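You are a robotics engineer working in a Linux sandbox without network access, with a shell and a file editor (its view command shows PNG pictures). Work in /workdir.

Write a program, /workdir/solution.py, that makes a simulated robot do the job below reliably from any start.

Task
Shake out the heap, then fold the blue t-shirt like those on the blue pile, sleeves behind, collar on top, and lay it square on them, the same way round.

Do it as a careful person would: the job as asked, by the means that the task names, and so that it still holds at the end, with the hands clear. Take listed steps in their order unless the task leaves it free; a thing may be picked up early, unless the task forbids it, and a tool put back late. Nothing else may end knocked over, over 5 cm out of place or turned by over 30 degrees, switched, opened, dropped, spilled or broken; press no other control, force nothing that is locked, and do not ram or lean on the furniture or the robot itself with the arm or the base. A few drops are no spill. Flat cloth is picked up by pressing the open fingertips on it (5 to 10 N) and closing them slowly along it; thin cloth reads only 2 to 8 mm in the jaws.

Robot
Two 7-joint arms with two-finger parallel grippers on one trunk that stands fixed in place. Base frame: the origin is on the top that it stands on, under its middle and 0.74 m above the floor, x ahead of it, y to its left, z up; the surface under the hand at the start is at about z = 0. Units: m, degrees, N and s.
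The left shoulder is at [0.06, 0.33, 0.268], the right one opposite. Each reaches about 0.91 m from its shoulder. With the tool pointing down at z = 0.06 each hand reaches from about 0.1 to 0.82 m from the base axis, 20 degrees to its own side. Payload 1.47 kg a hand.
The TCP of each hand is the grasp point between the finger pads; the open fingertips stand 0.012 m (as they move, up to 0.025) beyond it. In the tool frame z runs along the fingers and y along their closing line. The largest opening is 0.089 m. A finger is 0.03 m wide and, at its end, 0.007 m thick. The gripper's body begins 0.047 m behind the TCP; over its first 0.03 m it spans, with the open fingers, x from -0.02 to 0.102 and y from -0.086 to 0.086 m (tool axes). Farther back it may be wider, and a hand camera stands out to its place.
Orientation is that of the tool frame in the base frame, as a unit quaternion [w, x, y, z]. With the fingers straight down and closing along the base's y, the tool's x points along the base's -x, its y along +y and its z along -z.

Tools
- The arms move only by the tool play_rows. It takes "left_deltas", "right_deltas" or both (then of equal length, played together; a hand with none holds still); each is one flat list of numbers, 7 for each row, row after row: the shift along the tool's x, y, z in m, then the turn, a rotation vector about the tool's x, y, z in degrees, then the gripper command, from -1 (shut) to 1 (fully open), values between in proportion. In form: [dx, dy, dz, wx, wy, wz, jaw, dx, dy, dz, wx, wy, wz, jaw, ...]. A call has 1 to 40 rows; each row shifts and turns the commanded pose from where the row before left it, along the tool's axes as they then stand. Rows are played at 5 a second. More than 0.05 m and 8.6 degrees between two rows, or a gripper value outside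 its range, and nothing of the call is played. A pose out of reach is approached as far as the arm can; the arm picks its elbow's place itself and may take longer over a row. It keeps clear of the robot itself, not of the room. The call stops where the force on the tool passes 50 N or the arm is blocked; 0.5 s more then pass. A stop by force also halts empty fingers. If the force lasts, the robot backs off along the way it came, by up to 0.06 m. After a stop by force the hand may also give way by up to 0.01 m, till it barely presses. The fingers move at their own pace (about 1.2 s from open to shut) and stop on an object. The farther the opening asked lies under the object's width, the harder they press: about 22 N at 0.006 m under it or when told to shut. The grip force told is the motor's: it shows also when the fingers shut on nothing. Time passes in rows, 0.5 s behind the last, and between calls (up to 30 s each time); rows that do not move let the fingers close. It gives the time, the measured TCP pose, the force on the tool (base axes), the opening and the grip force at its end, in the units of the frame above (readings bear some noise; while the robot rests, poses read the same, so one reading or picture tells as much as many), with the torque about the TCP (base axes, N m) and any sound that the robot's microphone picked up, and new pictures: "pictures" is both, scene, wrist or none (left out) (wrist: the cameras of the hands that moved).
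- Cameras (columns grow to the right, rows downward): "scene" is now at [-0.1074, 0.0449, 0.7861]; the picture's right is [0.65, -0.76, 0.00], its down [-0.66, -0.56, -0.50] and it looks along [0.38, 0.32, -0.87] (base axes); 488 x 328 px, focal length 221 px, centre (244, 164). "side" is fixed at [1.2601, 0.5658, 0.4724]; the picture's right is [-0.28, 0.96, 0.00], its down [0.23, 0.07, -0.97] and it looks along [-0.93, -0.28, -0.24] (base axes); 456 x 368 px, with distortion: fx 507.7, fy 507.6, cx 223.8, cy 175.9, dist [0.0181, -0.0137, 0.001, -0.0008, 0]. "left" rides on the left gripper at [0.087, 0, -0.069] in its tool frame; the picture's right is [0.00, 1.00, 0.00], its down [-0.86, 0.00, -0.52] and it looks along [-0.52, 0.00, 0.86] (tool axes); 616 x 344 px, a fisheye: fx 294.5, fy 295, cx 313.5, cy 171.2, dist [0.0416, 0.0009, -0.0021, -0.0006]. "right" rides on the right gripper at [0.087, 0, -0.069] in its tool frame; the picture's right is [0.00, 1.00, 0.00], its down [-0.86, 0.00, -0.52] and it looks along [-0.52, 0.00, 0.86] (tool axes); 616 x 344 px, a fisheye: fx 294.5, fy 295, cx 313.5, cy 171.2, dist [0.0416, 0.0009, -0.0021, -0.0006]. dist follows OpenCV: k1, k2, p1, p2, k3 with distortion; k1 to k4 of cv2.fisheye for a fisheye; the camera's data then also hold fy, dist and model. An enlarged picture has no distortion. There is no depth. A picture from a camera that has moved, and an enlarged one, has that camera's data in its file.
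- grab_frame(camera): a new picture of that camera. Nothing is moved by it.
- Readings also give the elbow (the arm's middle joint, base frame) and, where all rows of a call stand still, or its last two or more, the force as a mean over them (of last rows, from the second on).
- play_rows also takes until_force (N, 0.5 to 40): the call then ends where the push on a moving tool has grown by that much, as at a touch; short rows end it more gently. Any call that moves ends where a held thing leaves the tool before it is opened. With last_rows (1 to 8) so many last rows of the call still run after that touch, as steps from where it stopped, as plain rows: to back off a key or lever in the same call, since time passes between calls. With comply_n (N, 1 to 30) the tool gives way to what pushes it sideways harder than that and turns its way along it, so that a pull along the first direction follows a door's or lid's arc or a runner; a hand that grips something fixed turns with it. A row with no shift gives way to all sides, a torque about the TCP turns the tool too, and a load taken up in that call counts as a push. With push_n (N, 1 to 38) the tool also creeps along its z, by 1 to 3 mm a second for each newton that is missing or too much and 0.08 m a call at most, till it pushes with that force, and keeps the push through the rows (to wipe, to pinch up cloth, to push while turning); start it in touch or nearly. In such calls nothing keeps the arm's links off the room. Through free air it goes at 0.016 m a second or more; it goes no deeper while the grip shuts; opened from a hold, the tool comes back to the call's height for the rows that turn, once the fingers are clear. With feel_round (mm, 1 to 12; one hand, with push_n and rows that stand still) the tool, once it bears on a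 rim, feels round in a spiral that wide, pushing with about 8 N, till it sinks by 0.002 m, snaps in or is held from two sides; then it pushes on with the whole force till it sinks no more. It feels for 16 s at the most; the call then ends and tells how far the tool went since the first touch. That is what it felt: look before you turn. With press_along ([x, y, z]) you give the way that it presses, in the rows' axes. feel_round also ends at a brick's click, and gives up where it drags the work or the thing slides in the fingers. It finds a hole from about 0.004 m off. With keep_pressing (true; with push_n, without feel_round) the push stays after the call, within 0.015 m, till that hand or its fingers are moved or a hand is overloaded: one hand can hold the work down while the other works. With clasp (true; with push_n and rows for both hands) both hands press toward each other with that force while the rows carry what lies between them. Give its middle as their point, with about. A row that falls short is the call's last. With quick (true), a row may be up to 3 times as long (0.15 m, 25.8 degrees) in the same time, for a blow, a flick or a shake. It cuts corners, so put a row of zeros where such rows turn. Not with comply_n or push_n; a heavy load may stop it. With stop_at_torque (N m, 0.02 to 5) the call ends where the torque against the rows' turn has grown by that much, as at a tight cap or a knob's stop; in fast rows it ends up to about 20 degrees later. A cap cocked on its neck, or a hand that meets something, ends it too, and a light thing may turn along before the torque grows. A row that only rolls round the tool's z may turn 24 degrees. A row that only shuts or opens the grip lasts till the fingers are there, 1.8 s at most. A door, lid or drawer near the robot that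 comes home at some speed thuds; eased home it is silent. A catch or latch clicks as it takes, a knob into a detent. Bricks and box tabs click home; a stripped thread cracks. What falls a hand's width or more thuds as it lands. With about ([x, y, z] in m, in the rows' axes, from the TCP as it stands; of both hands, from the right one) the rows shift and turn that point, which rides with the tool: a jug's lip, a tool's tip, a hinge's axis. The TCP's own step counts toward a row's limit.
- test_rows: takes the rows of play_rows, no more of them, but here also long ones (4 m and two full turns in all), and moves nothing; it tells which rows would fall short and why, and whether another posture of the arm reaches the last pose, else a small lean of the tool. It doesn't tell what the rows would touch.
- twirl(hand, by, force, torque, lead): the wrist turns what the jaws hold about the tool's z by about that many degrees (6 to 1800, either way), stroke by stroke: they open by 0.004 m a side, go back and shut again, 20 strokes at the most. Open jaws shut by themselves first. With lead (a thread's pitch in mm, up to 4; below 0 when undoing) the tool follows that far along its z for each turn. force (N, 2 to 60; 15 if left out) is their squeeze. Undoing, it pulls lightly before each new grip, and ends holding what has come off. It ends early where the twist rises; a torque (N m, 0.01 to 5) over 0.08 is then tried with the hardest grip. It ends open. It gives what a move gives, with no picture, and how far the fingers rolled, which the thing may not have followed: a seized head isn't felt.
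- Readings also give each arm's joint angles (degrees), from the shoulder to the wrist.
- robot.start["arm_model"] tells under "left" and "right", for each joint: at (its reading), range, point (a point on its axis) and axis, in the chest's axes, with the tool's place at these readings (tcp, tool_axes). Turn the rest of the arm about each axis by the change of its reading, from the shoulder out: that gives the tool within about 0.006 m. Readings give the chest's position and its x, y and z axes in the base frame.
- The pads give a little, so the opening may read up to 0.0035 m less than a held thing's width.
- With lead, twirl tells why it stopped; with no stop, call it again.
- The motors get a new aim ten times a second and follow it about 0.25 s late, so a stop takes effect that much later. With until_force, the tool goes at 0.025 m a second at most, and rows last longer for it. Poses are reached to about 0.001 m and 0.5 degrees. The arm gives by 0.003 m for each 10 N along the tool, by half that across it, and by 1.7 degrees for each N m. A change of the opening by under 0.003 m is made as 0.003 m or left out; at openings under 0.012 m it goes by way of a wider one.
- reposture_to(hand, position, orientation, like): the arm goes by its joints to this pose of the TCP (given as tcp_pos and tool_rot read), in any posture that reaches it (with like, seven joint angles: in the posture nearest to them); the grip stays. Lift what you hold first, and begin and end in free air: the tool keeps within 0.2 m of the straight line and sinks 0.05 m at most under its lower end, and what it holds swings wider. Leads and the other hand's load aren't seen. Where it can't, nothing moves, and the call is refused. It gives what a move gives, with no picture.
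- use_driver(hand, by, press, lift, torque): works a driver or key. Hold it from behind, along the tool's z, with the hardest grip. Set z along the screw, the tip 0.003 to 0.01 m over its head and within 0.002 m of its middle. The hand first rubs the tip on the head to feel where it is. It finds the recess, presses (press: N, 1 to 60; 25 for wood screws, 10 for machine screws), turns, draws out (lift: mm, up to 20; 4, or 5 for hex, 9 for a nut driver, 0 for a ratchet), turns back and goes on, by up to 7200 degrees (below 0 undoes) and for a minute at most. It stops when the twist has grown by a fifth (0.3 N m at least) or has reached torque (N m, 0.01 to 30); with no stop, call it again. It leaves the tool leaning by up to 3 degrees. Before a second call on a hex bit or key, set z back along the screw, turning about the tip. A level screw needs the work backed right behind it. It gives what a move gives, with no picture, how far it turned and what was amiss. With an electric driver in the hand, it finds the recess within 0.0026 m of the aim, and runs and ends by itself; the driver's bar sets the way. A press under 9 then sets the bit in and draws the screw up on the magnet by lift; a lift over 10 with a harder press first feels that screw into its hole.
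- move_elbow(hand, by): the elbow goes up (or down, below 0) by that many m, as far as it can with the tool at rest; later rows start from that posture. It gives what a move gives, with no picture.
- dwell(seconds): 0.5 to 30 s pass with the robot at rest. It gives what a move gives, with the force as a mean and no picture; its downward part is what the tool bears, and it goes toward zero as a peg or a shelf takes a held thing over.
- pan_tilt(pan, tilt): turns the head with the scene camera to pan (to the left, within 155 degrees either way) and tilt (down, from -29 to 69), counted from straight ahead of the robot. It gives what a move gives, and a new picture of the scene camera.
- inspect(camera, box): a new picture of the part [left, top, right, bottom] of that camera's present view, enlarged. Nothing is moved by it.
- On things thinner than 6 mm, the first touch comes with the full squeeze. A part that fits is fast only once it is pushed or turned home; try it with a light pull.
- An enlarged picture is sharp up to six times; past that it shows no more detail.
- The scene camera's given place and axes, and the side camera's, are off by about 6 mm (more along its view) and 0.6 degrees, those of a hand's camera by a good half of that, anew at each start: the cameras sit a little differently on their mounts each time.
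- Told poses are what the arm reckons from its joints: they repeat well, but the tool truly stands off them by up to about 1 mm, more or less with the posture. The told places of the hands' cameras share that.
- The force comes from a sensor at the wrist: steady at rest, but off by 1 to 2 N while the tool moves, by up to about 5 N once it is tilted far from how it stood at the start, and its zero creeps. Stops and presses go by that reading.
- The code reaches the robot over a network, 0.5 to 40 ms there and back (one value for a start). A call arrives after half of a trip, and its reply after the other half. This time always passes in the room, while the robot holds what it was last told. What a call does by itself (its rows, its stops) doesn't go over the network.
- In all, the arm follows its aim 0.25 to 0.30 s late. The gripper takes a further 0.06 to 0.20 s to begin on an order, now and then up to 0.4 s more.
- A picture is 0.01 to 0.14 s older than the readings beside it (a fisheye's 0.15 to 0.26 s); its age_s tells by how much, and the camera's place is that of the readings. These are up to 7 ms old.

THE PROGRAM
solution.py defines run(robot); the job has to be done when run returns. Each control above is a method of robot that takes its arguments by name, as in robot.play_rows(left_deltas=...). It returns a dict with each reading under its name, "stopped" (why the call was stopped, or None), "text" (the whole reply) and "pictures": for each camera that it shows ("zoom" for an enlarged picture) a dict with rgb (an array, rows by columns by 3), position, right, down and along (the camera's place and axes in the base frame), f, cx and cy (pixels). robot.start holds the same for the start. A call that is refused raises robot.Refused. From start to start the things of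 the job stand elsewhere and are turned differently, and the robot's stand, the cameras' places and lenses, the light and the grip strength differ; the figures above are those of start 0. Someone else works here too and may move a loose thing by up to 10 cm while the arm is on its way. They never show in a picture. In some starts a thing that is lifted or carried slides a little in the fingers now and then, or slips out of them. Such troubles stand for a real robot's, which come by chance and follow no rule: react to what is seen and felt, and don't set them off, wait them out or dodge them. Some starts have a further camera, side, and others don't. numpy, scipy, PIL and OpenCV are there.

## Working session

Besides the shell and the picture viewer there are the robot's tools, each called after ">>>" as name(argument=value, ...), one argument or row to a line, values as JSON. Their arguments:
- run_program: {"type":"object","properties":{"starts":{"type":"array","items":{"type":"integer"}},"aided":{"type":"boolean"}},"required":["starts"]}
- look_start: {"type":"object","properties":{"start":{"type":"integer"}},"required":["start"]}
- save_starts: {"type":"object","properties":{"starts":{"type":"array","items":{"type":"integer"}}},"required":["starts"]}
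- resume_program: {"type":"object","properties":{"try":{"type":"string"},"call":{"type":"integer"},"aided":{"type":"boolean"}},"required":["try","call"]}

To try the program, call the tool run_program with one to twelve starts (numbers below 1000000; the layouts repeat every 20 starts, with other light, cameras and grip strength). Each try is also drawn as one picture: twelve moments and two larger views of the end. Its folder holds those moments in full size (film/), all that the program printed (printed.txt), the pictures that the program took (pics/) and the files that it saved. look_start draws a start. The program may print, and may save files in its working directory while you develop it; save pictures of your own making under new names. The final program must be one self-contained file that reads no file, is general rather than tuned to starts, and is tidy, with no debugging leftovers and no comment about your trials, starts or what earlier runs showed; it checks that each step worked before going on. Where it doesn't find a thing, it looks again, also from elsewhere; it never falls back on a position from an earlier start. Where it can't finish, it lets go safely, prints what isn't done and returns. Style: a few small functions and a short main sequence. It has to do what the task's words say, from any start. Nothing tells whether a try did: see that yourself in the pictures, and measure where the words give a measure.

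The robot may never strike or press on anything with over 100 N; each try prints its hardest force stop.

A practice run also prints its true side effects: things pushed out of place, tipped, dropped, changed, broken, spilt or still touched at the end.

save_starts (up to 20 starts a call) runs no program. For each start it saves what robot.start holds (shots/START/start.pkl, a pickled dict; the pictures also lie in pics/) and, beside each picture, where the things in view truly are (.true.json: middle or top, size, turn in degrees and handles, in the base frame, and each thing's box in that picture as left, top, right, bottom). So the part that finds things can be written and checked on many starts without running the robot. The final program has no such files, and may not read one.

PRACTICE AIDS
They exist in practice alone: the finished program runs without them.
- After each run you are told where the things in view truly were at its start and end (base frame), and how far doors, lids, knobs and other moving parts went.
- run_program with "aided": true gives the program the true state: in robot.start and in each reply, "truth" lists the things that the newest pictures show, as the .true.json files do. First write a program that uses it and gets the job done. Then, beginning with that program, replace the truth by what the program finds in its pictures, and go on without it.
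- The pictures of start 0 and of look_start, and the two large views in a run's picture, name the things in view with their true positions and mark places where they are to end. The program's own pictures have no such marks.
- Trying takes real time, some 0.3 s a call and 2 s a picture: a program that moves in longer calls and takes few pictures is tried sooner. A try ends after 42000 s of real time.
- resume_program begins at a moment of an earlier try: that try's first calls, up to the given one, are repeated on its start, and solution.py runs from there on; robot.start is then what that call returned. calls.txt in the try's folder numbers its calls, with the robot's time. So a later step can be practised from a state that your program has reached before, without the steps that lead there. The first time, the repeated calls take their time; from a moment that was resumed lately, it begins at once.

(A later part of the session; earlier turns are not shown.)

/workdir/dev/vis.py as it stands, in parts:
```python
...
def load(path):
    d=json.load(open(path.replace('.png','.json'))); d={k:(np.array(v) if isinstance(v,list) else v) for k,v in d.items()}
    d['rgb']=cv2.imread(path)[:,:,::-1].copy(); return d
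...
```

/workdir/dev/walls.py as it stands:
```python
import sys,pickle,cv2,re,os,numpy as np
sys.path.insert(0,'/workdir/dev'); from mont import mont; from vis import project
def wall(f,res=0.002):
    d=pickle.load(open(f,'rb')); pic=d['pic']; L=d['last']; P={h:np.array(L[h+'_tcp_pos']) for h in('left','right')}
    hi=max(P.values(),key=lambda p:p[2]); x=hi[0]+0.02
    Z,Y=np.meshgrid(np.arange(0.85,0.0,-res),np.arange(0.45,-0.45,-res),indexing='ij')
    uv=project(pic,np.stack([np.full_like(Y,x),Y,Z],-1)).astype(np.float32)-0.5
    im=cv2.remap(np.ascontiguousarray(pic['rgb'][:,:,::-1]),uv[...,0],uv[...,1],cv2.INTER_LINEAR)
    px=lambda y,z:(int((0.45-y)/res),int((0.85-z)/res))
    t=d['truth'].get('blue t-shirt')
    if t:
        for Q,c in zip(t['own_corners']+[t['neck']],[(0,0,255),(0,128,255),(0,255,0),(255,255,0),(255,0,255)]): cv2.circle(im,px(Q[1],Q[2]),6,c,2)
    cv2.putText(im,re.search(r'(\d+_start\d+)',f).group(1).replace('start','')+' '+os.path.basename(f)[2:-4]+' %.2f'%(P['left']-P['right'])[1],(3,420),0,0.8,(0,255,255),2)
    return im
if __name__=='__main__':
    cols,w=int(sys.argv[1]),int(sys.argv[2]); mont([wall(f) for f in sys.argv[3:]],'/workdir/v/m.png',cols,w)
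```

>>> run_program(
  starts=[62,63,64,65,67,68,69,70,72,73,76,79],
  aided=true,
)

```text
start 62: the program ran to its end; ended at 176 s after 84 calls; force stops 1, the hardest at 64 N; side effects: staff tee is still touched; picture: runs/020_start62/film.png
truly, at the start (base frame, m): blue t-shirt middle [0.358, 0.177, 0.054], its own corners (two of the hem, then the upper outer ends) [[0.44, 0.138, 0.002], [0.415, 0.155, 0.002], [0.446, 0.225, 0.026], [0.435, 0.218, 0.001]], the middle of its top edge [0.328, 0.186, 0.087], 10% lying open; folded blue t-shirt middle [0.353, 0.535, 0.029], turned 89.0 degrees; folded blue t-shirt middle [0.348, 0.545, 0.009], turned 86.0 degrees
truly, at the end (base frame, m): blue t-shirt middle [0.42, 0.003, 0.521], its own corners (two of the hem, then the upper outer ends) [[0.405, -0.262, 0.785], [0.434, -0.288, 0.394], [0.411, 0.042, 0.125], [0.422, 0.247, 0.805]], the middle of its top edge [0.441, 0.257, 0.417], 9% lying open
Not done yet: stopped in row 10 (left hand): the force on the tool passed its limit at 64 N (the readings are from after the stop) (hand on the other arm); the commanded pose is now the measured one.

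start 63: the program ran to its end; ended at 178 s after 84 calls; force stops 0; side effects: staff tee is still touched; picture: runs/020_start63/film.png
truly, at the start (base frame, m): blue t-shirt middle [0.358, 0.152, 0.044], its own corners (two of the hem, then the upper outer ends) [[0.452, 0.16, 0.003], [0.348, 0.134, 0.002], [0.439, 0.278, 0.012], [0.427, 0.093, 0.001]], the middle of its top edge [0.249, 0.184, 0.005], 12% lying open; folded blue t-shirt middle [0.351, 0.543, 0.029], turned 92.0 degrees; folded blue t-shirt middle [0.345, 0.549, 0.009], turned 90.0 degrees
truly, at the end (base frame, m): blue t-shirt middle [0.247, -0.01, 0.014], its own corners (two of the hem, then the upper outer ends) [[0.255, 0.071, 0.015], [0.203, 0.308, 0.004], [0.384, 0.13, 0.001], [0.244, -0.225, 0.046]], the middle of its top edge [0.249, -0.215, 0.002], 32% lying open; folded green shorts middle [0.391, -0.535, 0.008], turned 89.0 degrees; folded green shorts middle [0.373, -0.549, 0.024], turned 91.0 degrees; green shorts middle [0.395, -0.564, 0.04], its own corners (two of the hem, then the upper outer ends) [[0.338, -0.381, 0.031], [0.323, -0.398, 0.042], [0.242, -0.512, 0.033], [0.243, -0.501, 0.043]], the middle of its top edge [0.234, -0.692, 0.049], 33% lying open; folded blue t-shirt middle [0.351, 0.543, 0.029], turned 92.0 degrees; folded blue t-shirt middle [0.345, 0.549, 0.009], turned 90.0 degrees; laundry tub middle [0.015, -0.585, 0.03], turned 90.0 degrees
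Not done yet: stopped in row 8 (left hand): the arm was blocked (upper arm on something outside); the commanded pose is now the measured one.

start 64: the program ran to its end; ended at 166 s after 82 calls; force stops 1, the hardest at 87 N; side effects: staff tee is still touched; picture: runs/020_start64/film.png
truly, at the start (base frame, m): blue t-shirt middle [0.358, 0.177, 0.054], its own corners (two of the hem, then the upper outer ends) [[0.44, 0.138, 0.002], [0.415, 0.155, 0.002], [0.446, 0.225, 0.026], [0.435, 0.218, 0.001]], the middle of its top edge [0.328, 0.186, 0.087], 10% lying open; folded blue t-shirt middle [0.36, 0.517, 0.029], turned 92.0 degrees; folded blue t-shirt middle [0.354, 0.523, 0.009], turned 90.0 degrees
truly, at the end (base frame, m): blue t-shirt middle [0.214, -0.054, 0.018], its own corners (two of the hem, then the upper outer ends) [[0.304, 0.181, 0.016], [0.242, 0.241, 0.081], [0.281, -0.058, 0.001], [0.223, -0.356, 0.006]], the middle of its top edge [0.254, -0.278, 0.021], 26% lying open; folded blue t-shirt middle [0.36, 0.517, 0.029], turned 92.0 degrees; folded blue t-shirt middle [0.354, 0.523, 0.009], turned 90.0 degrees; laundry tub middle [0.015, 0.585, 0.03], turned 90.0 degrees
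Not done yet: stopped in row 9 (right hand): the force on the tool passed its limit at 87 N (the readings are from after the stop) (hand on the other arm); the commanded pose is now the measured one.

start 65: the program ran to its end; ended at 179 s after 81 calls; force stops 1, the hardest at 62 N; side effects: staff tee is still touched; picture: runs/020_start65/film.png
truly, at the start (base frame, m): blue t-shirt middle [0.358, 0.153, 0.044], its own corners (two of the hem, then the upper outer ends) [[0.452, 0.16, 0.003], [0.348, 0.134, 0.002], [0.439, 0.278, 0.012], [0.427, 0.093, 0.001]], the middle of its top edge [0.249, 0.184, 0.005], 12% lying open; folded blue t-shirt middle [0.371, 0.505, 0.029], turned 90.0 degrees; folded blue t-shirt middle [0.365, 0.514, 0.009], turned 88.0 degrees
truly, at the end (base frame, m): blue t-shirt middle [0.248, 0.0, 0.02], its own corners (two of the hem, then the upper outer ends) [[0.218, -0.152, 0.004], [0.291, -0.217, 0.004], [0.381, -0.129, 0.001], [0.275, 0.245, 0.054]], the middle of its top edge [0.228, 0.212, 0.002], 27% lying open; folded green shorts middle [0.391, -0.534, 0.008], turned 89.0 degrees; folded green shorts middle [0.373, -0.549, 0.024], turned 91.0 degrees; green shorts middle [0.395, -0.564, 0.04], its own corners (two of the hem, then the upper outer ends) [[0.338, -0.381, 0.031], [0.323, -0.398, 0.042], [0.243, -0.512, 0.033], [0.243, -0.501, 0.043]], the middle of its top edge [0.235, -0.692, 0.049], 33% lying open; laundry tub middle [0.015, -0.585, 0.03], turned 90.0 degrees
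Not done yet: stopped in row 4 (right hand): the force on the tool passed its limit at 62 N (the readings are from after the stop) (hand on the other arm); the commanded pose is now the measured one.

start 67: the program ran to its end; ended at 150 s after 76 calls; force stops 0; side effects: staff tee is still touched; picture: runs/020_start67/film.png
truly, at the start (base frame, m): blue t-shirt middle [0.342, 0.173, 0.054], its own corners (two of the hem, then the upper outer ends) [[0.26, 0.212, 0.002], [0.285, 0.195, 0.002], [0.254, 0.125, 0.026], [0.265, 0.132, 0.001]], the middle of its top edge [0.372, 0.164, 0.087], 10% lying open; folded blue t-shirt middle [0.361, 0.526, 0.029], turned 92.0 degrees; folded blue t-shirt middle [0.354, 0.533, 0.009], turned 89.0 degrees
truly, at the end (base frame, m): blue t-shirt middle [0.411, -0.061, 0.66], its own corners (two of the hem, then the upper outer ends) [[0.414, -0.262, 0.816], [0.468, -0.072, 0.388], [0.41, 0.261, 0.81], [0.472, -0.281, 0.726]], the middle of its top edge [0.414, -0.052, 0.661], 13% lying open
Not done yet: the shirt does not hang open by its hem.

start 68: the program ran to its end; ended at 147 s after 66 calls; force stops 0; side effects: staff tee is still touched; picture: runs/020_start68/film.png
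truly, at the start (base frame, m): blue t-shirt middle [0.358, 0.177, 0.054], its own corners (two of the hem, then the upper outer ends) [[0.44, 0.138, 0.002], [0.415, 0.156, 0.002], [0.446, 0.225, 0.026], [0.435, 0.218, 0.001]], the middle of its top edge [0.328, 0.187, 0.087], 10% lying open; folded blue t-shirt middle [0.382, 0.528, 0.029], turned 91.0 degrees; folded blue t-shirt middle [0.376, 0.535, 0.009], turned 88.0 degrees; laundry tub middle [0.015, 0.585, 0.03], turned 90.0 degrees
truly, at the end (base frame, m): blue t-shirt middle [0.26, -0.044, 0.017], its own corners (two of the hem, then the upper outer ends) [[0.413, 0.188, 0.014], [0.237, 0.232, 0.051], [0.269, -0.101, 0.001], [0.322, -0.262, 0.002]], the middle of its top edge [0.233, -0.234, 0.053], 30% lying open; green shorts middle [0.395, -0.564, 0.04], its own corners (two of the hem, then the upper outer ends) [[0.338, -0.381, 0.031], [0.323, -0.398, 0.042], [0.243, -0.512, 0.033], [0.243, -0.501, 0.043]], the middle of its top edge [0.235, -0.692, 0.049], 33% lying open; folded green shorts middle [0.373, -0.549, 0.024], turned 91.0 degrees; folded blue t-shirt middle [0.382, 0.528, 0.029], turned 91.0 degrees; folded blue t-shirt middle [0.376, 0.535, 0.009], turned 88.0 degrees; folded green shorts middle [0.391, -0.534, 0.008], turned 89.0 degrees; laundry tub middle [0.015, 0.585, 0.03], turned 90.0 degrees
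Not done yet: the fingers close on nothing.

start 69: the program ran to its end; ended at 211 s after 104 calls; force stops 0; side effects: staff tee is still touched; picture: runs/020_start69/film.png
truly, at the start (base frame, m): blue t-shirt middle [0.358, 0.152, 0.044], its own corners (two of the hem, then the upper outer ends) [[0.452, 0.16, 0.003], [0.348, 0.134, 0.002], [0.439, 0.278, 0.012], [0.427, 0.093, 0.001]], the middle of its top edge [0.249, 0.184, 0.005], 12% lying open; folded blue t-shirt middle [0.366, 0.506, 0.029], turned 88.0 degrees; folded blue t-shirt middle [0.36, 0.517, 0.009], turned 86.0 degrees
truly, at the end (base frame, m): blue t-shirt middle [0.408, 0.034, 0.611], its own corners (two of the hem, then the upper outer ends) [[0.421, -0.333, 0.79], [0.447, -0.055, 0.464], [0.41, 0.341, 0.799], [0.421, -0.094, 0.303]], the middle of its top edge [0.37, 0.238, 0.475], 14% lying open
Not done yet: the shirt does not hang open by its hem.

start 70: the program ran to its end; ended at 142 s after 71 calls; force stops 0; side effects: staff tee is still touched; picture: runs/020_start70/film.png
truly, at the start (base frame, m): blue t-shirt middle [0.341, 0.198, 0.044], its own corners (two of the hem, then the upper outer ends) [[0.248, 0.19, 0.004], [0.352, 0.216, 0.002], [0.261, 0.073, 0.012], [0.273, 0.257, 0.001]], the middle of its top edge [0.451, 0.166, 0.005], 12% lying open; folded blue t-shirt middle [0.352, 0.53, 0.029], turned 92.0 degrees; folded blue t-shirt middle [0.346, 0.537, 0.009], turned 89.0 degrees
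truly, at the end (base frame, m): blue t-shirt middle [0.206, -0.029, 0.034], its own corners (two of the hem, then the upper outer ends) [[0.256, 0.224, 0.14], [0.311, 0.264, 0.023], [0.134, -0.117, 0.001], [0.246, -0.228, 0.137]], the middle of its top edge [0.211, -0.275, 0.002], 26% lying open; folded blue t-shirt middle [0.352, 0.53, 0.029], turned 92.0 degrees; folded blue t-shirt middle [0.346, 0.537, 0.009], turned 89.0 degrees; folded green shorts middle [0.373, -0.549, 0.024], turned 91.0 degrees; folded green shorts middle [0.391, -0.534, 0.008], turned 89.0 degrees; green shorts middle [0.395, -0.564, 0.04], its own corners (two of the hem, then the upper outer ends) [[0.338, -0.381, 0.031], [0.323, -0.398, 0.042], [0.243, -0.512, 0.034], [0.243, -0.501, 0.043]], the middle of its top edge [0.235, -0.692, 0.049], 33% lying open; laundry tub middle [0.015, 0.585, 0.03], turned 90.0 degrees; laundry tub middle [0.015, -0.585, 0.03], turned 90.0 degrees
Not done yet: the shirt does not hang open by its hem.
Not done yet: stopped in row 17 (left hand): the arm was blocked; the commanded pose is now the measured one.

start 72: the program ran to its end; ended at 150 s after 78 calls; force stops 0; side effects: staff tee is still touched; picture: runs/020_start72/film.png
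truly, at the start (base frame, m): blue t-shirt middle [0.342, 0.198, 0.044], its own corners (two of the hem, then the upper outer ends) [[0.248, 0.19, 0.004], [0.352, 0.216, 0.002], [0.261, 0.073, 0.012], [0.273, 0.257, 0.001]], the middle of its top edge [0.451, 0.166, 0.005], 12% lying open; folded blue t-shirt middle [0.376, 0.542, 0.029], turned 92.0 degrees; folded blue t-shirt middle [0.37, 0.548, 0.009], turned 89.0 degrees
truly, at the end (base frame, m): blue t-shirt middle [0.25, -0.007, 0.018], its own corners (two of the hem, then the upper outer ends) [[0.23, 0.257, 0.076], [0.305, 0.072, 0.007], [0.251, -0.225, 0.029], [0.397, 0.159, 0.005]], the middle of its top edge [0.287, -0.207, 0.002], 27% lying open; green shorts middle [0.395, -0.564, 0.04], its own corners (two of the hem, then the upper outer ends) [[0.338, -0.381, 0.031], [0.323, -0.398, 0.042], [0.242, -0.512, 0.034], [0.243, -0.501, 0.043]], the middle of its top edge [0.234, -0.692, 0.049], 33% lying open; folded green shorts middle [0.373, -0.549, 0.024], turned 91.0 degrees; folded blue t-shirt middle [0.376, 0.542, 0.029], turned 92.0 degrees; folded green shorts middle [0.391, -0.535, 0.008], turned 89.0 degrees; folded blue t-shirt middle [0.37, 0.548, 0.009], turned 89.0 degrees; laundry tub middle [0.015, 0.585, 0.03], turned 90.0 degrees
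Not done yet: the fingers close on nothing.

start 73: the program ran to its end; ended at 131 s after 66 calls; force stops 0; side effects: staff tee is still touched; picture: runs/020_start73/film.png
truly, at the start (base frame, m): blue t-shirt middle [0.358, 0.152, 0.044], its own corners (two of the hem, then the upper outer ends) [[0.452, 0.16, 0.003], [0.348, 0.134, 0.002], [0.439, 0.278, 0.012], [0.427, 0.093, 0.001]], the middle of its top edge [0.249, 0.184, 0.005], 12% lying open; folded blue t-shirt middle [0.374, 0.507, 0.029], turned 95.0 degrees; folded blue t-shirt middle [0.369, 0.51, 0.009], turned 92.0 degrees
truly, at the end (base frame, m): blue t-shirt middle [0.262, -0.017, 0.016], its own corners (two of the hem, then the upper outer ends) [[0.338, -0.069, 0.006], [0.264, -0.249, 0.027], [0.443, -0.197, 0.002], [0.247, 0.24, 0.038]], the middle of its top edge [0.334, 0.166, 0.002], 34% lying open; folded blue t-shirt middle [0.374, 0.507, 0.029], turned 95.0 degrees; folded blue t-shirt middle [0.369, 0.51, 0.009], turned 92.0 degrees; folded green shorts middle [0.391, -0.535, 0.008], turned 89.0 degrees; folded green shorts middle [0.373, -0.549, 0.024], turned 91.0 degrees; green shorts middle [0.395, -0.564, 0.04], its own corners (two of the hem, then the upper outer ends) [[0.338, -0.381, 0.031], [0.323, -0.398, 0.042], [0.242, -0.512, 0.034], [0.243, -0.501, 0.043]], the middle of its top edge [0.234, -0.692, 0.049], 33% lying open; laundry tub middle [0.015, -0.585, 0.03], turned 90.0 degrees
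Not done yet: the fingers close on nothing.

start 76: the program ran to its end; ended at 147 s after 73 calls; force stops 0; side effects: staff tee is still touched; picture: runs/020_start76/film.png
truly, at the start (base frame, m): blue t-shirt middle [0.358, 0.177, 0.054], its own corners (two of the hem, then the upper outer ends) [[0.44, 0.138, 0.002], [0.415, 0.156, 0.002], [0.446, 0.225, 0.026], [0.435, 0.218, 0.001]], the middle of its top edge [0.328, 0.187, 0.087], 10% lying open; folded blue t-shirt middle [0.373, 0.493, 0.029], turned 87.0 degrees; folded blue t-shirt middle [0.368, 0.505, 0.009], turned 85.0 degrees
truly, at the end (base frame, m): blue t-shirt middle [0.328, -0.007, 0.06], its own corners (two of the hem, then the upper outer ends) [[0.256, -0.19, 0.3], [0.25, 0.195, 0.296], [0.486, 0.224, 0.027], [0.463, -0.262, 0.001]], the middle of its top edge [0.576, -0.017, 0.002], 54% lying open; folded blue t-shirt middle [0.373, 0.493, 0.029], turned 87.0 degrees; folded blue t-shirt middle [0.368, 0.505, 0.009], turned 85.0 degrees
Not done yet: the shirt still hangs over the table's edge.

start 79: the program ran to its end; ended at 188 s after 92 calls; force stops 0; side effects: staff tee is still touched; picture: runs/020_start79/film.png
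truly, at the start (base frame, m): blue t-shirt middle [0.358, 0.152, 0.044], its own corners (two of the hem, then the upper outer ends) [[0.452, 0.16, 0.003], [0.348, 0.134, 0.002], [0.439, 0.278, 0.012], [0.427, 0.093, 0.001]], the middle of its top edge [0.249, 0.184, 0.005], 12% lying open; folded blue t-shirt middle [0.378, 0.483, 0.029], turned 93.0 degrees; folded blue t-shirt middle [0.373, 0.488, 0.009], turned 90.0 degrees
truly, at the end (base frame, m): blue t-shirt middle [0.415, -0.022, 0.518], its own corners (two of the hem, then the upper outer ends) [[0.356, 0.17, 0.417], [0.421, 0.253, 0.791], [0.418, -0.259, 0.803], [0.425, -0.045, 0.121]], the middle of its top edge [0.438, -0.276, 0.419], 9% lying open
Not done yet: the shirt still hangs over the table's edge.
```

```bash
cd /workdir; python dev/story.py runs/020_*; grep -h -A0 "STOP" runs/020_*/log.txt | cut -c1-330
```

```text
62 DR.29 DL.71 [.70 d.40 n0 e-0.066] lowL short(carry left 0.585) short(carry right 0.592) [.46 d.69 n1 e-0.230] STOP(pinch stopped in) X55/4 lowL DR.81 [.70 d.35 n0 e-0.034] lowL ABORT _ 176. wall 5714.87
63 X60/32 DR.42 DL.61 DR.65 [.66 d.41 n0 e-0.094] lowR [.50 d.67 n0 e-0.164] lowR flipped(carry left [124,) [.71 d.46 n0 e-0.156] flipped(let_go left [124,) flipped(let_go left [127,) flipped(park left [93,) STOP(pinch stopped in) X55/4 lowL* ABORT _ 178. wall 5624.96
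64 DR.31 DL.64 [.64 d.35 n0 e-0.048] lowR [.38 d.65 n0 e-0.132] lowR* [.64 d.40 n0 e-0.230] short(pinch right 0.155) X4/0 short(let_go right 0.072) short(park right 0.013) short(pinch right 0.157) X4/0 short(let_go right 0.076) STOP(pinch stopped in) X4/55 lowR ABORT _ 166. wall 5502.08
65 DR.44 DL.53 DR.61 [.59 d.42 n0 e-0.057] lowL [.52 d.61 n0 e-0.149] lowL* [.61 d.48 n0 e-0.159] short(pinch left 0.024) X0/5 STOP(let_go stopped in) lowL ABORT _ 178. wall 5881.45
67 DR.45 DL.63 [.57 d.33 n0 e-0.012] lowR [.55 d.58 n0 e-0.208] lowL* flipped(carry left [134,) [.65 d.55 n0 e-0.188] corners MISS(shake_out:does not hang open@149) ABORT _ 149. wall 5197.15
68 DR.31 DL.61 DR.64 [.66 d.40 n0 e-0.130] short(pinch right 0.112) X4/0 short(let_go right 0.048) flipped(park right [110,) short(pinch right 0.112) X4/0 short(let_go right 0.109) flipped(park right [112,) short(pinch right 0.111) X4/0 short(let_go right 0.110) flipped(park right [113,) lowR ABORT _ 146. wall 4595.48
69 DR.36 DL.66 [.62 d.25 n0 e-0.046] lowR [.49 d.67 n0 e-0.168] lowR* flipped(carry right [111,) [.69 d.44 n0 e-0.130] lowR short(carry right 0.015) flipped(carry right [147,) [.48 d.66 n0 e-0.188] lowL* [.63 d.57 n0 e-0.208] corners MISS(shake_out:does not hang open@211) ABORT _ 211. wall 6350.47
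70 DR.79 short(carry left 0.015) [.63 d.43 n0 e-0.123] corners MISS(shake_out:does not hang open@79.) DL.83 flipped(carry left [125,) [.72 d.42 n0 e-0.113] lowR flipped(carry left [130,) flipped(carry left [122,) flipped(carry left [122,) flipped(carry left [123,) short(carry left 0.659) short(carry right 0.656) flipped(carry right [168,) STOP(carry stopped in) [.49 d.71 n1 e0.135] lowL* ABORT _ 141. wall 4380.67
72 DR.83 [.69 d.39 n0 e-0.046] lowR [.45 d.66 n0 e-0.136] lowR* [.68 d.41 n0 e-0.142] short(pinch right 0.108) X5/0 short(let_go right 0.084) short(pinch right 0.108) X5/0 short(let_go right 0.095) short(pinch right 0.104) X5/0 short(let_go right 0.089) lowR ABORT _ 149. wall 5041.01
73 DR.36 DL.61 DR.73 [.64 d.41 n0 e-0.100] short(pinch left 0.104) X0/5 short(let_go left 0.109) short(pinch left 0.106) X0/5 short(let_go left 0.110) short(pinch left 0.105) X0/5 short(let_go left 0.110) lowL ABORT _ 130. wall 4675.58
76 DR.30 DL.70 [.71 d.38 n0 e-0.056] lowR* [.63 d.51 n0 e-0.160] corners flipped(carry left [139,) flipped(carry right [138,) [.40 d.65 n4 e0.012] HALVE@146 more? ABORT _ 146. wall 4831.79
79 X60/33 short(pinch right 0.013) DR.43 DL.82 [.69 d.36 n0 e-0.089] lowR [.39 d.63 n4 e0.012] HALVE@127 more? DL.78 flipped(carry right [123,) [.74 d.44 n0 e-0.107] flipped(let_go right [123,) flipped(let_go right [124,) flipped(park right [90,) lowR flipped(carry right [142,) flipped(carry right [124,) flipped(carry right [124,) flipped(carry right [124,) ABORT _ 187. wall 5660.63
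  STOP pinch stopped in row 10 (left hand): the force on the tool passed its limit at 64 N (the readings are from after the stop) (hand on the other arm) left [0.323,-0.121,0.126] [24, 18, 39, 112, -14, 55, 63]
--
  STOP pinch stopped in row 8 (left hand): the arm was blocked (upper arm on something outside); the commanded pose is now the measured one left [0.368,0.143,0.095] [126, 63, -103, 142, 62, 77, 23]
--
  STOP pinch stopped in row 9 (right hand): the force on the tool passed its limit at 87 N (the readings are from after the stop) (hand on the other arm) right [0.337,0.123,0.127] [84, 19, -28, 108, 10, 57, 19]
--
  STOP let_go stopped in row 4 (right hand): the force on the tool passed its limit at 62 N (the readings are from after the stop) (hand on the other arm) left [0.381,-0.124,0.075] [90, 33, -41, 103, 24, 56, 6]
--
  STOP carry stopped in row 17 (left hand): the arm was blocked; the commanded pose is now the measured one left [0.238,0.237,0.128] [128, 66, -121, 153, 45, 100, -74] right [0.238,-0.232,0.13] [89, -71, -63, 154, -38, 91, 20]
```

```bash
cd /workdir; python dev/orth.py 5 400 $(for s in 62 64 68 72 73; do ls runs/020_start$s/s*_trail.pkl | head -3; done) $(ls runs/020_start{67,69,76}/s*_trail.pkl | head -0) runs/020_start76/s01[0-9]_trail.pkl 2>&1 | tail -1; cp v/m.png v/a.png; ls runs/020_start76 runs/020_start79 runs/020_start67| tr '\n' ' '; python dev/walls.py 8 250 runs/020_start{62,64,67,68,69,70,72,73,76,79}/s0*spread.pkl; cp v/m.png v/b.png
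```

```text
runs/020_start67: calls.txt film film.png log.txt pics printed.txt s001_calibrate.pkl s002_get_ready.pkl s003_view_stack.pkl s004_find.pkl s005_dangle.pkl s006_find.pkl s007_dangle.pkl s008_find.pkl s009_spread.pkl s010_trail.pkl s011_find.pkl s012_spread.pkl s013_trail.pkl s014_find.pkl s015_spread.pkl s016_trail.pkl s017_find.pkl s018_spread.pkl solution.py  runs/020_start76: calls.txt film film.png log.txt pics printed.txt s001_calibrate.pkl s002_get_ready.pkl s003_view_stack.pkl s004_find.pkl s005_dangle.pkl s006_find.pkl s007_dangle.pkl s008_find.pkl s009_spread.pkl s010_trail.pkl s011_find.pkl s012_spread.pkl s013_trail.pkl s014_find.pkl s015_spread.pkl s016_trail.pkl s017_trail.pkl s018_trail.pkl s019_trail.pkl s020_trail.pkl solution.py  runs/020_start79: calls.txt film film.png log.txt pics printed.txt s001_calibrate.pkl s002_get_ready.pkl s003_view_stack.pkl s004_find.pkl s005_find.pkl s006_dangle.pkl s007_find.pkl s008_dangle.pkl s009_find.pkl s010_spread.pkl s011_trail.pkl s012_find.pkl s013_spread.pkl s014_trail.pkl s015_trail.pkl s016_trail.pkl s017_trail.pkl s018_trail.pkl s019_dangle.pkl s020_find.pkl s021_spread.pkl s022_trail.pkl s023_find.pkl s024_spread.pkl solution.py 
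```

View /workdir/v/a.png

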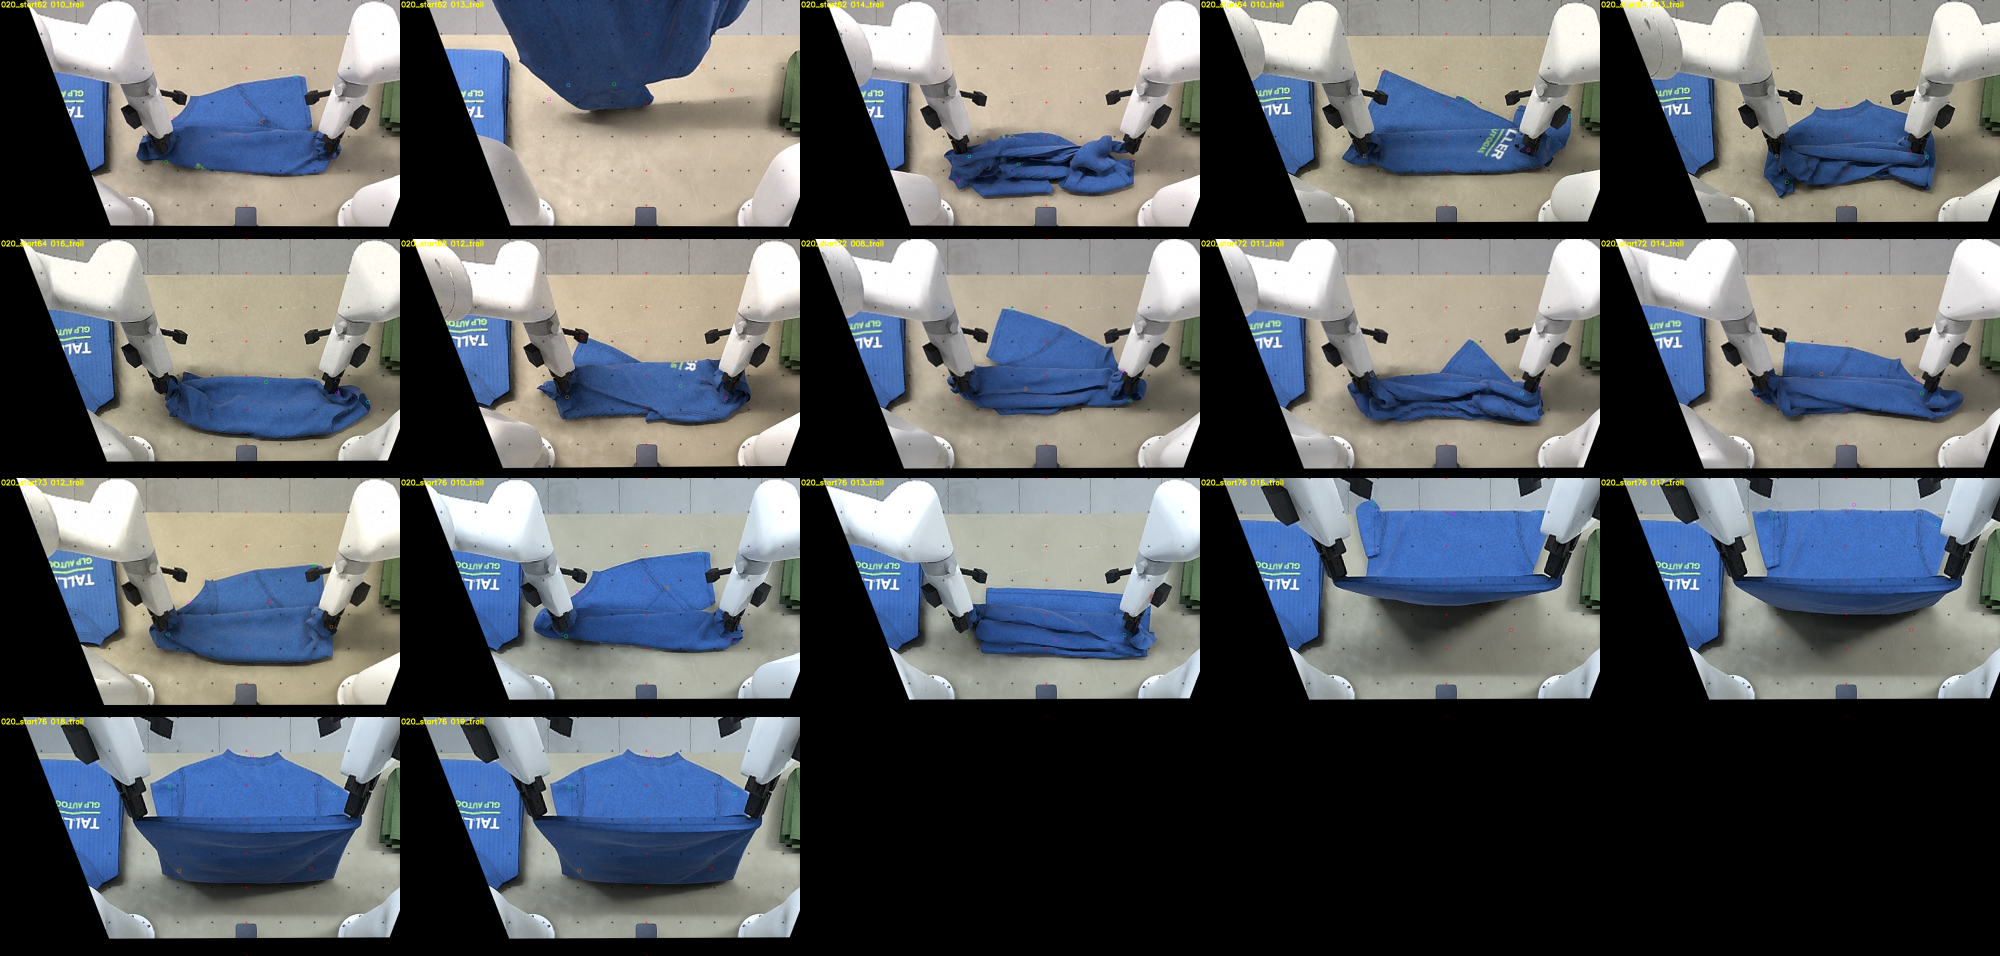

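View /workdir/v/b.png

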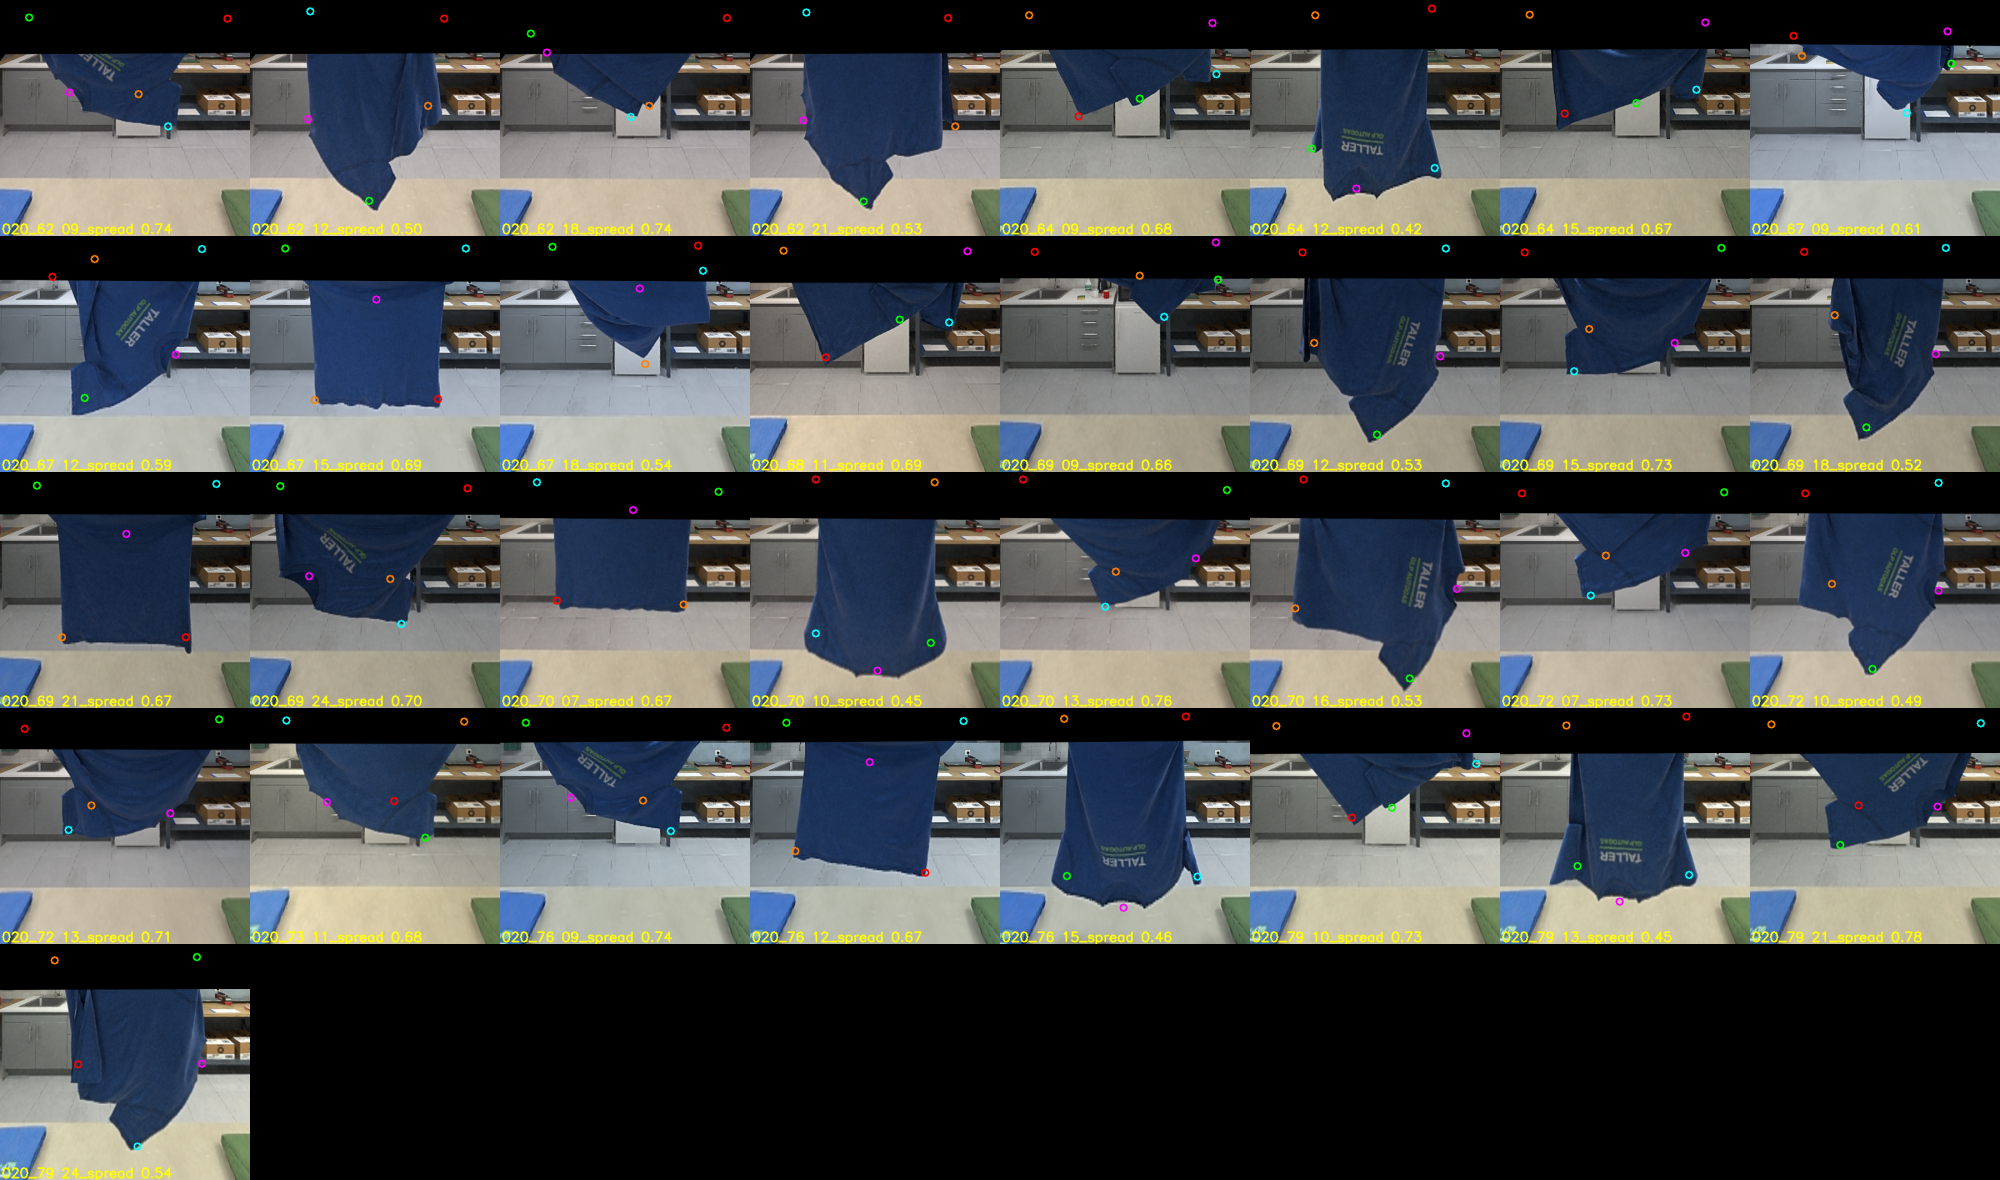

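```bash
cd /workdir; for s in 70 76 62; do echo "== $s"; grep -vE "^(pinch|far_edge|get_ready|hangs|swap_to_lowest.*[0-9]$)" runs/020_start$s/log.txt | sed -n '7,60p' | cut -c1-150 | grep -vE "snap.*(find|dangle)"; done; python - <<'E'
import pickle,glob,numpy as np
for f in sorted(glob.glob('runs/020_start7[06]/s0*'))+sorted(glob.glob('runs/020_start69/s0*')):
    if 'spread' in f or 'trail' in f:
        L=pickle.load(open(f,'rb'))['last']; print(f[13:-4],np.round(L['left_joint angles']).astype(int).tolist(),np.round(L['right_joint angles']).astype(int).tolist())
E
```

```text
== 70
  slow pinch 4 rows 3.000
dangle t=31.8 w=0.06,0.0052 ->0.796 hand=right other=left
dangle t=31.8 w=0.06,0.0052 ->0.796 hand=right
  slow pinch 4 rows 3.400
  short carry left 0.015 [0.42,0.348,0.8] [6, -22, -29, 71, 55, 88, -51]
  short carry right 0.009 [0.42,-0.348,0.8] [42, -33, -38, 72, 28, 76, -39]
  snap 7 spread t=50.1 neck [0.423, -0.029, 0.714] top 0.844
spread t=50.1 w=0.0044,0.0048 ->None least=0.696
  snap 8 trail t=57.3 neck [0.274, -0.034, 0.012] top 0.078
trail t=57.3 w=0.0044,0.0048 ->None span=0.634 depth=0.435 slack=0.130 rest=0.050 leeway=0.040 tilt=-0.004 beyond=0.673 height=0.305 _=0 excess=-0.123
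  slow pinch 4 rows 6.200
swap_to_corners t=71.7 w=0.0044,0.0036 ->0.418 left=[0.225,-0.431] right=[-0.203,-0.439]
  snap 10 spread t=79.9 neck [0.411, -0.008, 0.135] top 0.823
spread t=79.9 w=0.0044,0.0032 ->None least=0.418
MISS shake_out shake_out the shirt does not hang open by its hem 79.900 0.004 0.003
dangle t=87.7 w=0.004,0.0596 ->0.836 hand=left other=right
dangle t=87.7 w=0.004,0.0596 ->0.836 hand=left
  slow pinch 4 rows 3.100
  snap 13 spread t=105.3 neck [0.423, -0.255, 0.539] top 0.838
spread t=105.3 w=0.0044,0.0044 ->None least=0.736
  flipped carry left [125, 49, -103, 155, 48, 82, -67]
  snap 14 trail t=111.8 neck [0.276, -0.215, 0.001] top 0.071
trail t=111.8 w=0.004,0.0044 ->None span=0.723 depth=0.420 slack=0.130 rest=0.050 leeway=0.040 tilt=0.000 beyond=0.673 height=0.290 _=0 excess=-0.113
  slow pinch 4 rows 3.400
swap_to_lowest t=123.5 w=0.004,0.004 ->0.424 span=0.723 lowest=[0.048,-0.42] at_top=right hand=right
  flipped carry left [130, 30, -169, 80, 80, 92, -50]
  flipped carry left [122, 25, -171, 77, 84, 100, -53]
  flipped carry left [122, 27, -169, 78, 84, 100, -53]
  flipped carry left [123, 27, -170, 78, 84, 99, -53]
  snap 16 spread t=133.2 neck [0.44, -0.294, 0.43] top 0.826
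spread t=133.2 w=0.004,0.004 ->None least=0.424
  short carry left 0.659 [0.24,0.23,0.05] [34, 21, -67, 22, 39, 117, -44]
  short carry right 0.656 [0.24,-0.23,0.05] [168, -23, -102, 21, -54, 121, -25]
  flipped carry right [168, -23, -102, 21, -54, 121, -25]
  snap 17 trail t=137.4 neck [0.543, -0.281, 0.277] top 0.666
  STOP carry stopped in row 17 (left hand): the arm was blocked; the commanded pose is now the measured one left [0.238,0.237,0.128] [128, 66, -121, 1
trail t=141.9 w=0.004,0.004 ->None span=0.499 depth=0.717 slack=0.130 rest=0.050 leeway=0.040 tilt=0.000 beyond=0.673 height=0.681 _=1 excess=0.135
swap_to_lowest t=141.9 w=0.004,0.004 ->None span=0.499 lowest=[-0.108,-0.717] at_top=right hand=left
swap_to_lowest t=141.9 w=0.004,0.004 ->None
dangle t=141.9 w=0.004,0.004 ->None hand=left
ABORT _ 141.900
wall 4380.677
== 76
  short pinch right 0.012 [0.287,0.153,0.002] [32, 34, 35, 112, -29, 42, 70]
  slow pinch 4 rows 3.600
dangle t=32.6 w=0.0596,0.0092 ->0.304 hand=right other=left
dangle t=32.6 w=0.0596,0.0092 ->0.304 hand=right
  slow pinch 4 rows 3.400
dangle t=51.7 w=0.004,0.0596 ->0.703 hand=left other=right
dangle t=51.7 w=0.004,0.0596 ->0.703 hand=left
  slow pinch 4 rows 6.200
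  snap 9 spread t=75.3 neck [0.446, 0.195, 0.527] top 0.838
spread t=75.3 w=0.004,0.0044 ->None least=0.603
  snap 10 trail t=81.7 neck [0.366, 0.201, 0.002] top 0.078
trail t=81.7 w=0.0036,0.0044 ->None span=0.712 depth=0.388 slack=0.130 rest=0.050 leeway=0.040 tilt=0.000 beyond=0.668 height=0.258 _=0 excess=-0.056
  slow pinch 4 rows 6.200
swap_to_lowest t=94.7 w=0.0036,0.004 ->0.568 span=0.712 lowest=[-0.188,-0.388] at_top=left hand=right
  snap 12 spread t=103.9 neck [0.443, 0.019, 0.655] top 0.834
spread t=103.9 w=0.0036,0.0036 ->None least=0.568
  snap 13 trail t=111.5 neck [0.224, -0.026, 0.015] top 0.078
trail t=111.5 w=0.0036,0.0036 ->None span=0.634 depth=0.515 slack=0.130 rest=0.050 leeway=0.040 tilt=-0.037 beyond=0.668 height=0.385 _=0 excess=-0.16
  slow let_go 1 rows 2.500
  slow pinch 4 rows 6.100
swap_to_corners t=125.8 w=0.0044,0.0044 ->0.426 left=[0.284,-0.481] right=[-0.168,-0.549]
  snap 15 spread t=133.5 neck [0.44, 0.006, 0.132] top 0.82
spread t=133.5 w=0.004,0.0044 ->None least=0.426
  flipped carry left [139, -26, -102, 74, -38, 78, -13]
  flipped carry right [138, -26, -102, 76, -38, 77, -13]
  snap 16 trail t=139.1 neck [0.596, -0.021, -0.096] top 0.312
  snap 17 trail t=140.7 neck [0.621, -0.022, -0.062] top 0.309
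  snap 18 trail t=142.8 neck [0.584, -0.017, 0.002] top 0.309
  snap 19 trail t=144.8 neck [0.584, -0.017, 0.002] top 0.308
  snap 20 trail t=146.8 neck [0.576, -0.017, 0.002] top 0.309
trail t=146.8 w=0.0036,0.0044 ->None span=0.402 depth=0.657 slack=0.310 rest=0.290 leeway=0.008 tilt=0.000 beyond=0.668 height=0.473 _=4 excess=0.012
halve t=146.8 w=0.0036,0.0044 ->None span=0.402
dangle t=146.8 w=0.0036,0.0044 ->None hand=left
ABORT _ 146.800
wall 4831.796
== 62
  short pinch right 0.009 [0.29,0.15,0.002] [32, 34, 35, 113, -29, 42, 78]
  slow pinch 4 rows 3.400
dangle t=32.2 w=0.0602,0.009 ->0.299 hand=right other=left
dangle t=32.2 w=0.0602,0.009 ->0.299 hand=right
  slow pinch 4 rows 3.300
dangle t=50.9 w=0.0035,0.0592 ->0.710 hand=left other=right
dangle t=50.9 w=0.0035,0.0592 ->0.710 hand=left
  slow pinch 4 rows 6.100
  snap 9 spread t=73.5 neck [0.437, 0.2, 0.517] top 0.835
spread t=73.5 w=0.0035,0.0035 ->None least=0.610
  snap 10 trail t=80.5 neck [0.355, 0.21, 0.002] top 0.075
trail t=80.5 w=0.0035,0.0035 ->None span=0.706 depth=0.400 slack=0.130 rest=0.050 leeway=0.040 tilt=0.000 beyond=0.670 height=0.270 _=0 excess=-0.066
  slow pinch 4 rows 3.600
swap_to_lowest t=91.6 w=0.0035,0.0035 ->0.344 span=0.706 lowest=[-0.16,-0.4] at_top=left hand=left
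  snap 12 spread t=103.0 neck [0.449, 0.242, 0.421] top 0.832
spread t=103.0 w=0.0035,0.0035 ->None least=0.344
  short carry left 0.585 [0.24,0.23,0.05] [14, 18, 2, 17, -2, 135, -30]
  short carry right 0.592 [0.24,-0.23,0.05] [17, 17, -7, 21, 2, 132, -32]
  snap 13 trail t=108.1 neck [0.41, 0.284, 0.243] top 0.624
  snap 14 trail t=112.2 neck [0.171, 0.258, 0.002] top 0.09
trail t=112.2 w=0.0035,0.0035 ->None span=0.469 depth=0.693 slack=0.130 rest=0.050 leeway=0.040 tilt=0.000 beyond=0.670 height=0.659 _=1 excess=-0.230
  STOP pinch stopped in row 10 (left hand): the force on the tool passed its limit at 64 N (the readings are from after the stop) (hand on the other a
swap_to_lowest t=119.3 w=0.0547,0.0035 ->None span=0.469 lowest=[-0.001,-0.693] at_top=left hand=left
swap_to_lowest t=119.3 w=0.0547,0.0035 ->None
dangle t=126.8 w=0.0547,0.0035 ->0.813 hand=right other=left
dangle t=126.8 w=0.0547,0.0035 ->0.813 hand=right
  slow pinch 4 rows 6.200
  snap 18 spread t=148.0 neck [0.423, 0.282, 0.661] top 0.833
spread t=148.0 w=0.0051,0.0035 ->None least=0.713
  snap 19 trail t=154.8 neck [0.258, 0.291, 0.005] top 0.071
trail t=154.8 w=0.0051,0.0035 ->None span=0.704 depth=0.356 slack=0.130 rest=0.050 leeway=0.040 tilt=0.000 beyond=0.670 height=0.226 _=0 excess=-0.034
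  slow pinch 4 rows 3.300
swap_to_lowest t=165.0 w=0.0035,0.0035 ->0.373 span=0.704 lowest=[-0.04,-0.356] at_top=left hand=left
  snap 21 spread t=176.4 neck [0.441, 0.257, 0.417] top 0.833
spread t=176.4 w=0.0035,0.0035 ->None least=0.373
swap_to_lowest t=176.4 w=0.0035,0.0035 ->None
ABORT _ 176.400
wall 5714.878
t70/s007_spread [6, -25, -24, 76, 52, 82, -48] [37, -34, -32, 78, 27, 71, -37]
t70/s008_trail [14, -13, 6, 159, 12, 58, -33] [46, -15, -27, 158, 2, 58, -25]
t70/s010_spread [43, -35, -20, 85, 17, 59, -26] [68, -42, -25, 86, -10, 58, -10]
t70/s013_spread [55, -39, -39, 72, 13, 74, -33] [80, -52, -31, 72, -20, 75, -16]
t70/s014_trail [125, 49, -103, 155, 48, 82, -67] [84, -31, -68, 158, -21, 61, -5]
t70/s016_spread [123, 27, -170, 78, 84, 99, -53] [97, -54, -23, 81, -42, 72, 4]
t70/s017_trail [34, 21, -67, 22, 39, 117, -44] [168, -23, -102, 21, -54, 121, -25]
t76/s009_spread [33, -29, -40, 71, 38, 80, -44] [12, -22, -35, 70, 54, 88, -50]
t76/s010_trail [36, -14, -17, 159, 5, 58, -28] [17, -13, 3, 159, 10, 59, -32]
t76/s012_spread [48, -37, -33, 77, 18, 70, -33] [54, -40, -33, 77, 11, 69, -29]
t76/s013_trail [69, -21, -52, 159, -8, 58, -16] [72, -23, -56, 159, -11, 59, -14]
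t76/s015_spread [83, -47, -26, 84, -27, 62, -1] [81, -46, -26, 84, -24, 61, -2]
t76/s016_trail [84, -46, -42, 130, -9, 102, 10] [84, -45, -42, 129, -8, 103, 10]
t76/s017_trail [84, -46, -42, 130, -9, 103, 10] [84, -46, -42, 130, -9, 103, 9]
t76/s018_trail [84, -46, -42, 130, -8, 103, 9] [84, -45, -42, 130, -8, 103, 9]
t76/s019_trail [84, -46, -42, 130, -9, 103, 10] [84, -46, -42, 130, -9, 103, 10]
t76/s020_trail [84, -46, -42, 130, -9, 103, 10] [84, -46, -42, 130, -8, 103, 10]
t69/s009_spread [29, -30, -30, 76, 36, 75, -42] [4, -25, -23, 75, 54, 83, -49]
t69/s010_trail [28, -13, -8, 159, 8, 58, -30] [7, -14, 14, 159, 13, 59, -35]
t69/s012_spread [35, -34, -22, 83, 26, 64, -33] [32, -33, -22, 82, 30, 66, -35]
t69/s013_trail [35, -14, -16, 159, 5, 58, -28] [31, -13, -11, 159, 7, 58, -30]
t69/s015_spread [49, -37, -38, 73, 20, 74, -35] [60, -42, -36, 74, 7, 72, -28]
t69/s016_trail [65, -19, -47, 159, -5, 58, -19] [70, -21, -53, 158, -8, 59, -17]
t69/s018_spread [66, -43, -27, 83, -5, 61, -15] [86, -50, -26, 82, -30, 66, -1]
t69/s019_trail [75, -25, -58, 159, -13, 59, -12] [87, -37, -72, 158, -27, 64, -1]
t69/s021_spread [93, -56, -24, 75, -38, 76, -3] [83, -52, -28, 76, -25, 72, -10]
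t69/s022_trail [92, -48, -78, 156, -36, 70, 8] [85, -34, -70, 158, -23, 63, -3]
t69/s024_spread [94, -57, -23, 73, -40, 79, -4] [90, -55, -25, 74, -34, 76, -6]
```

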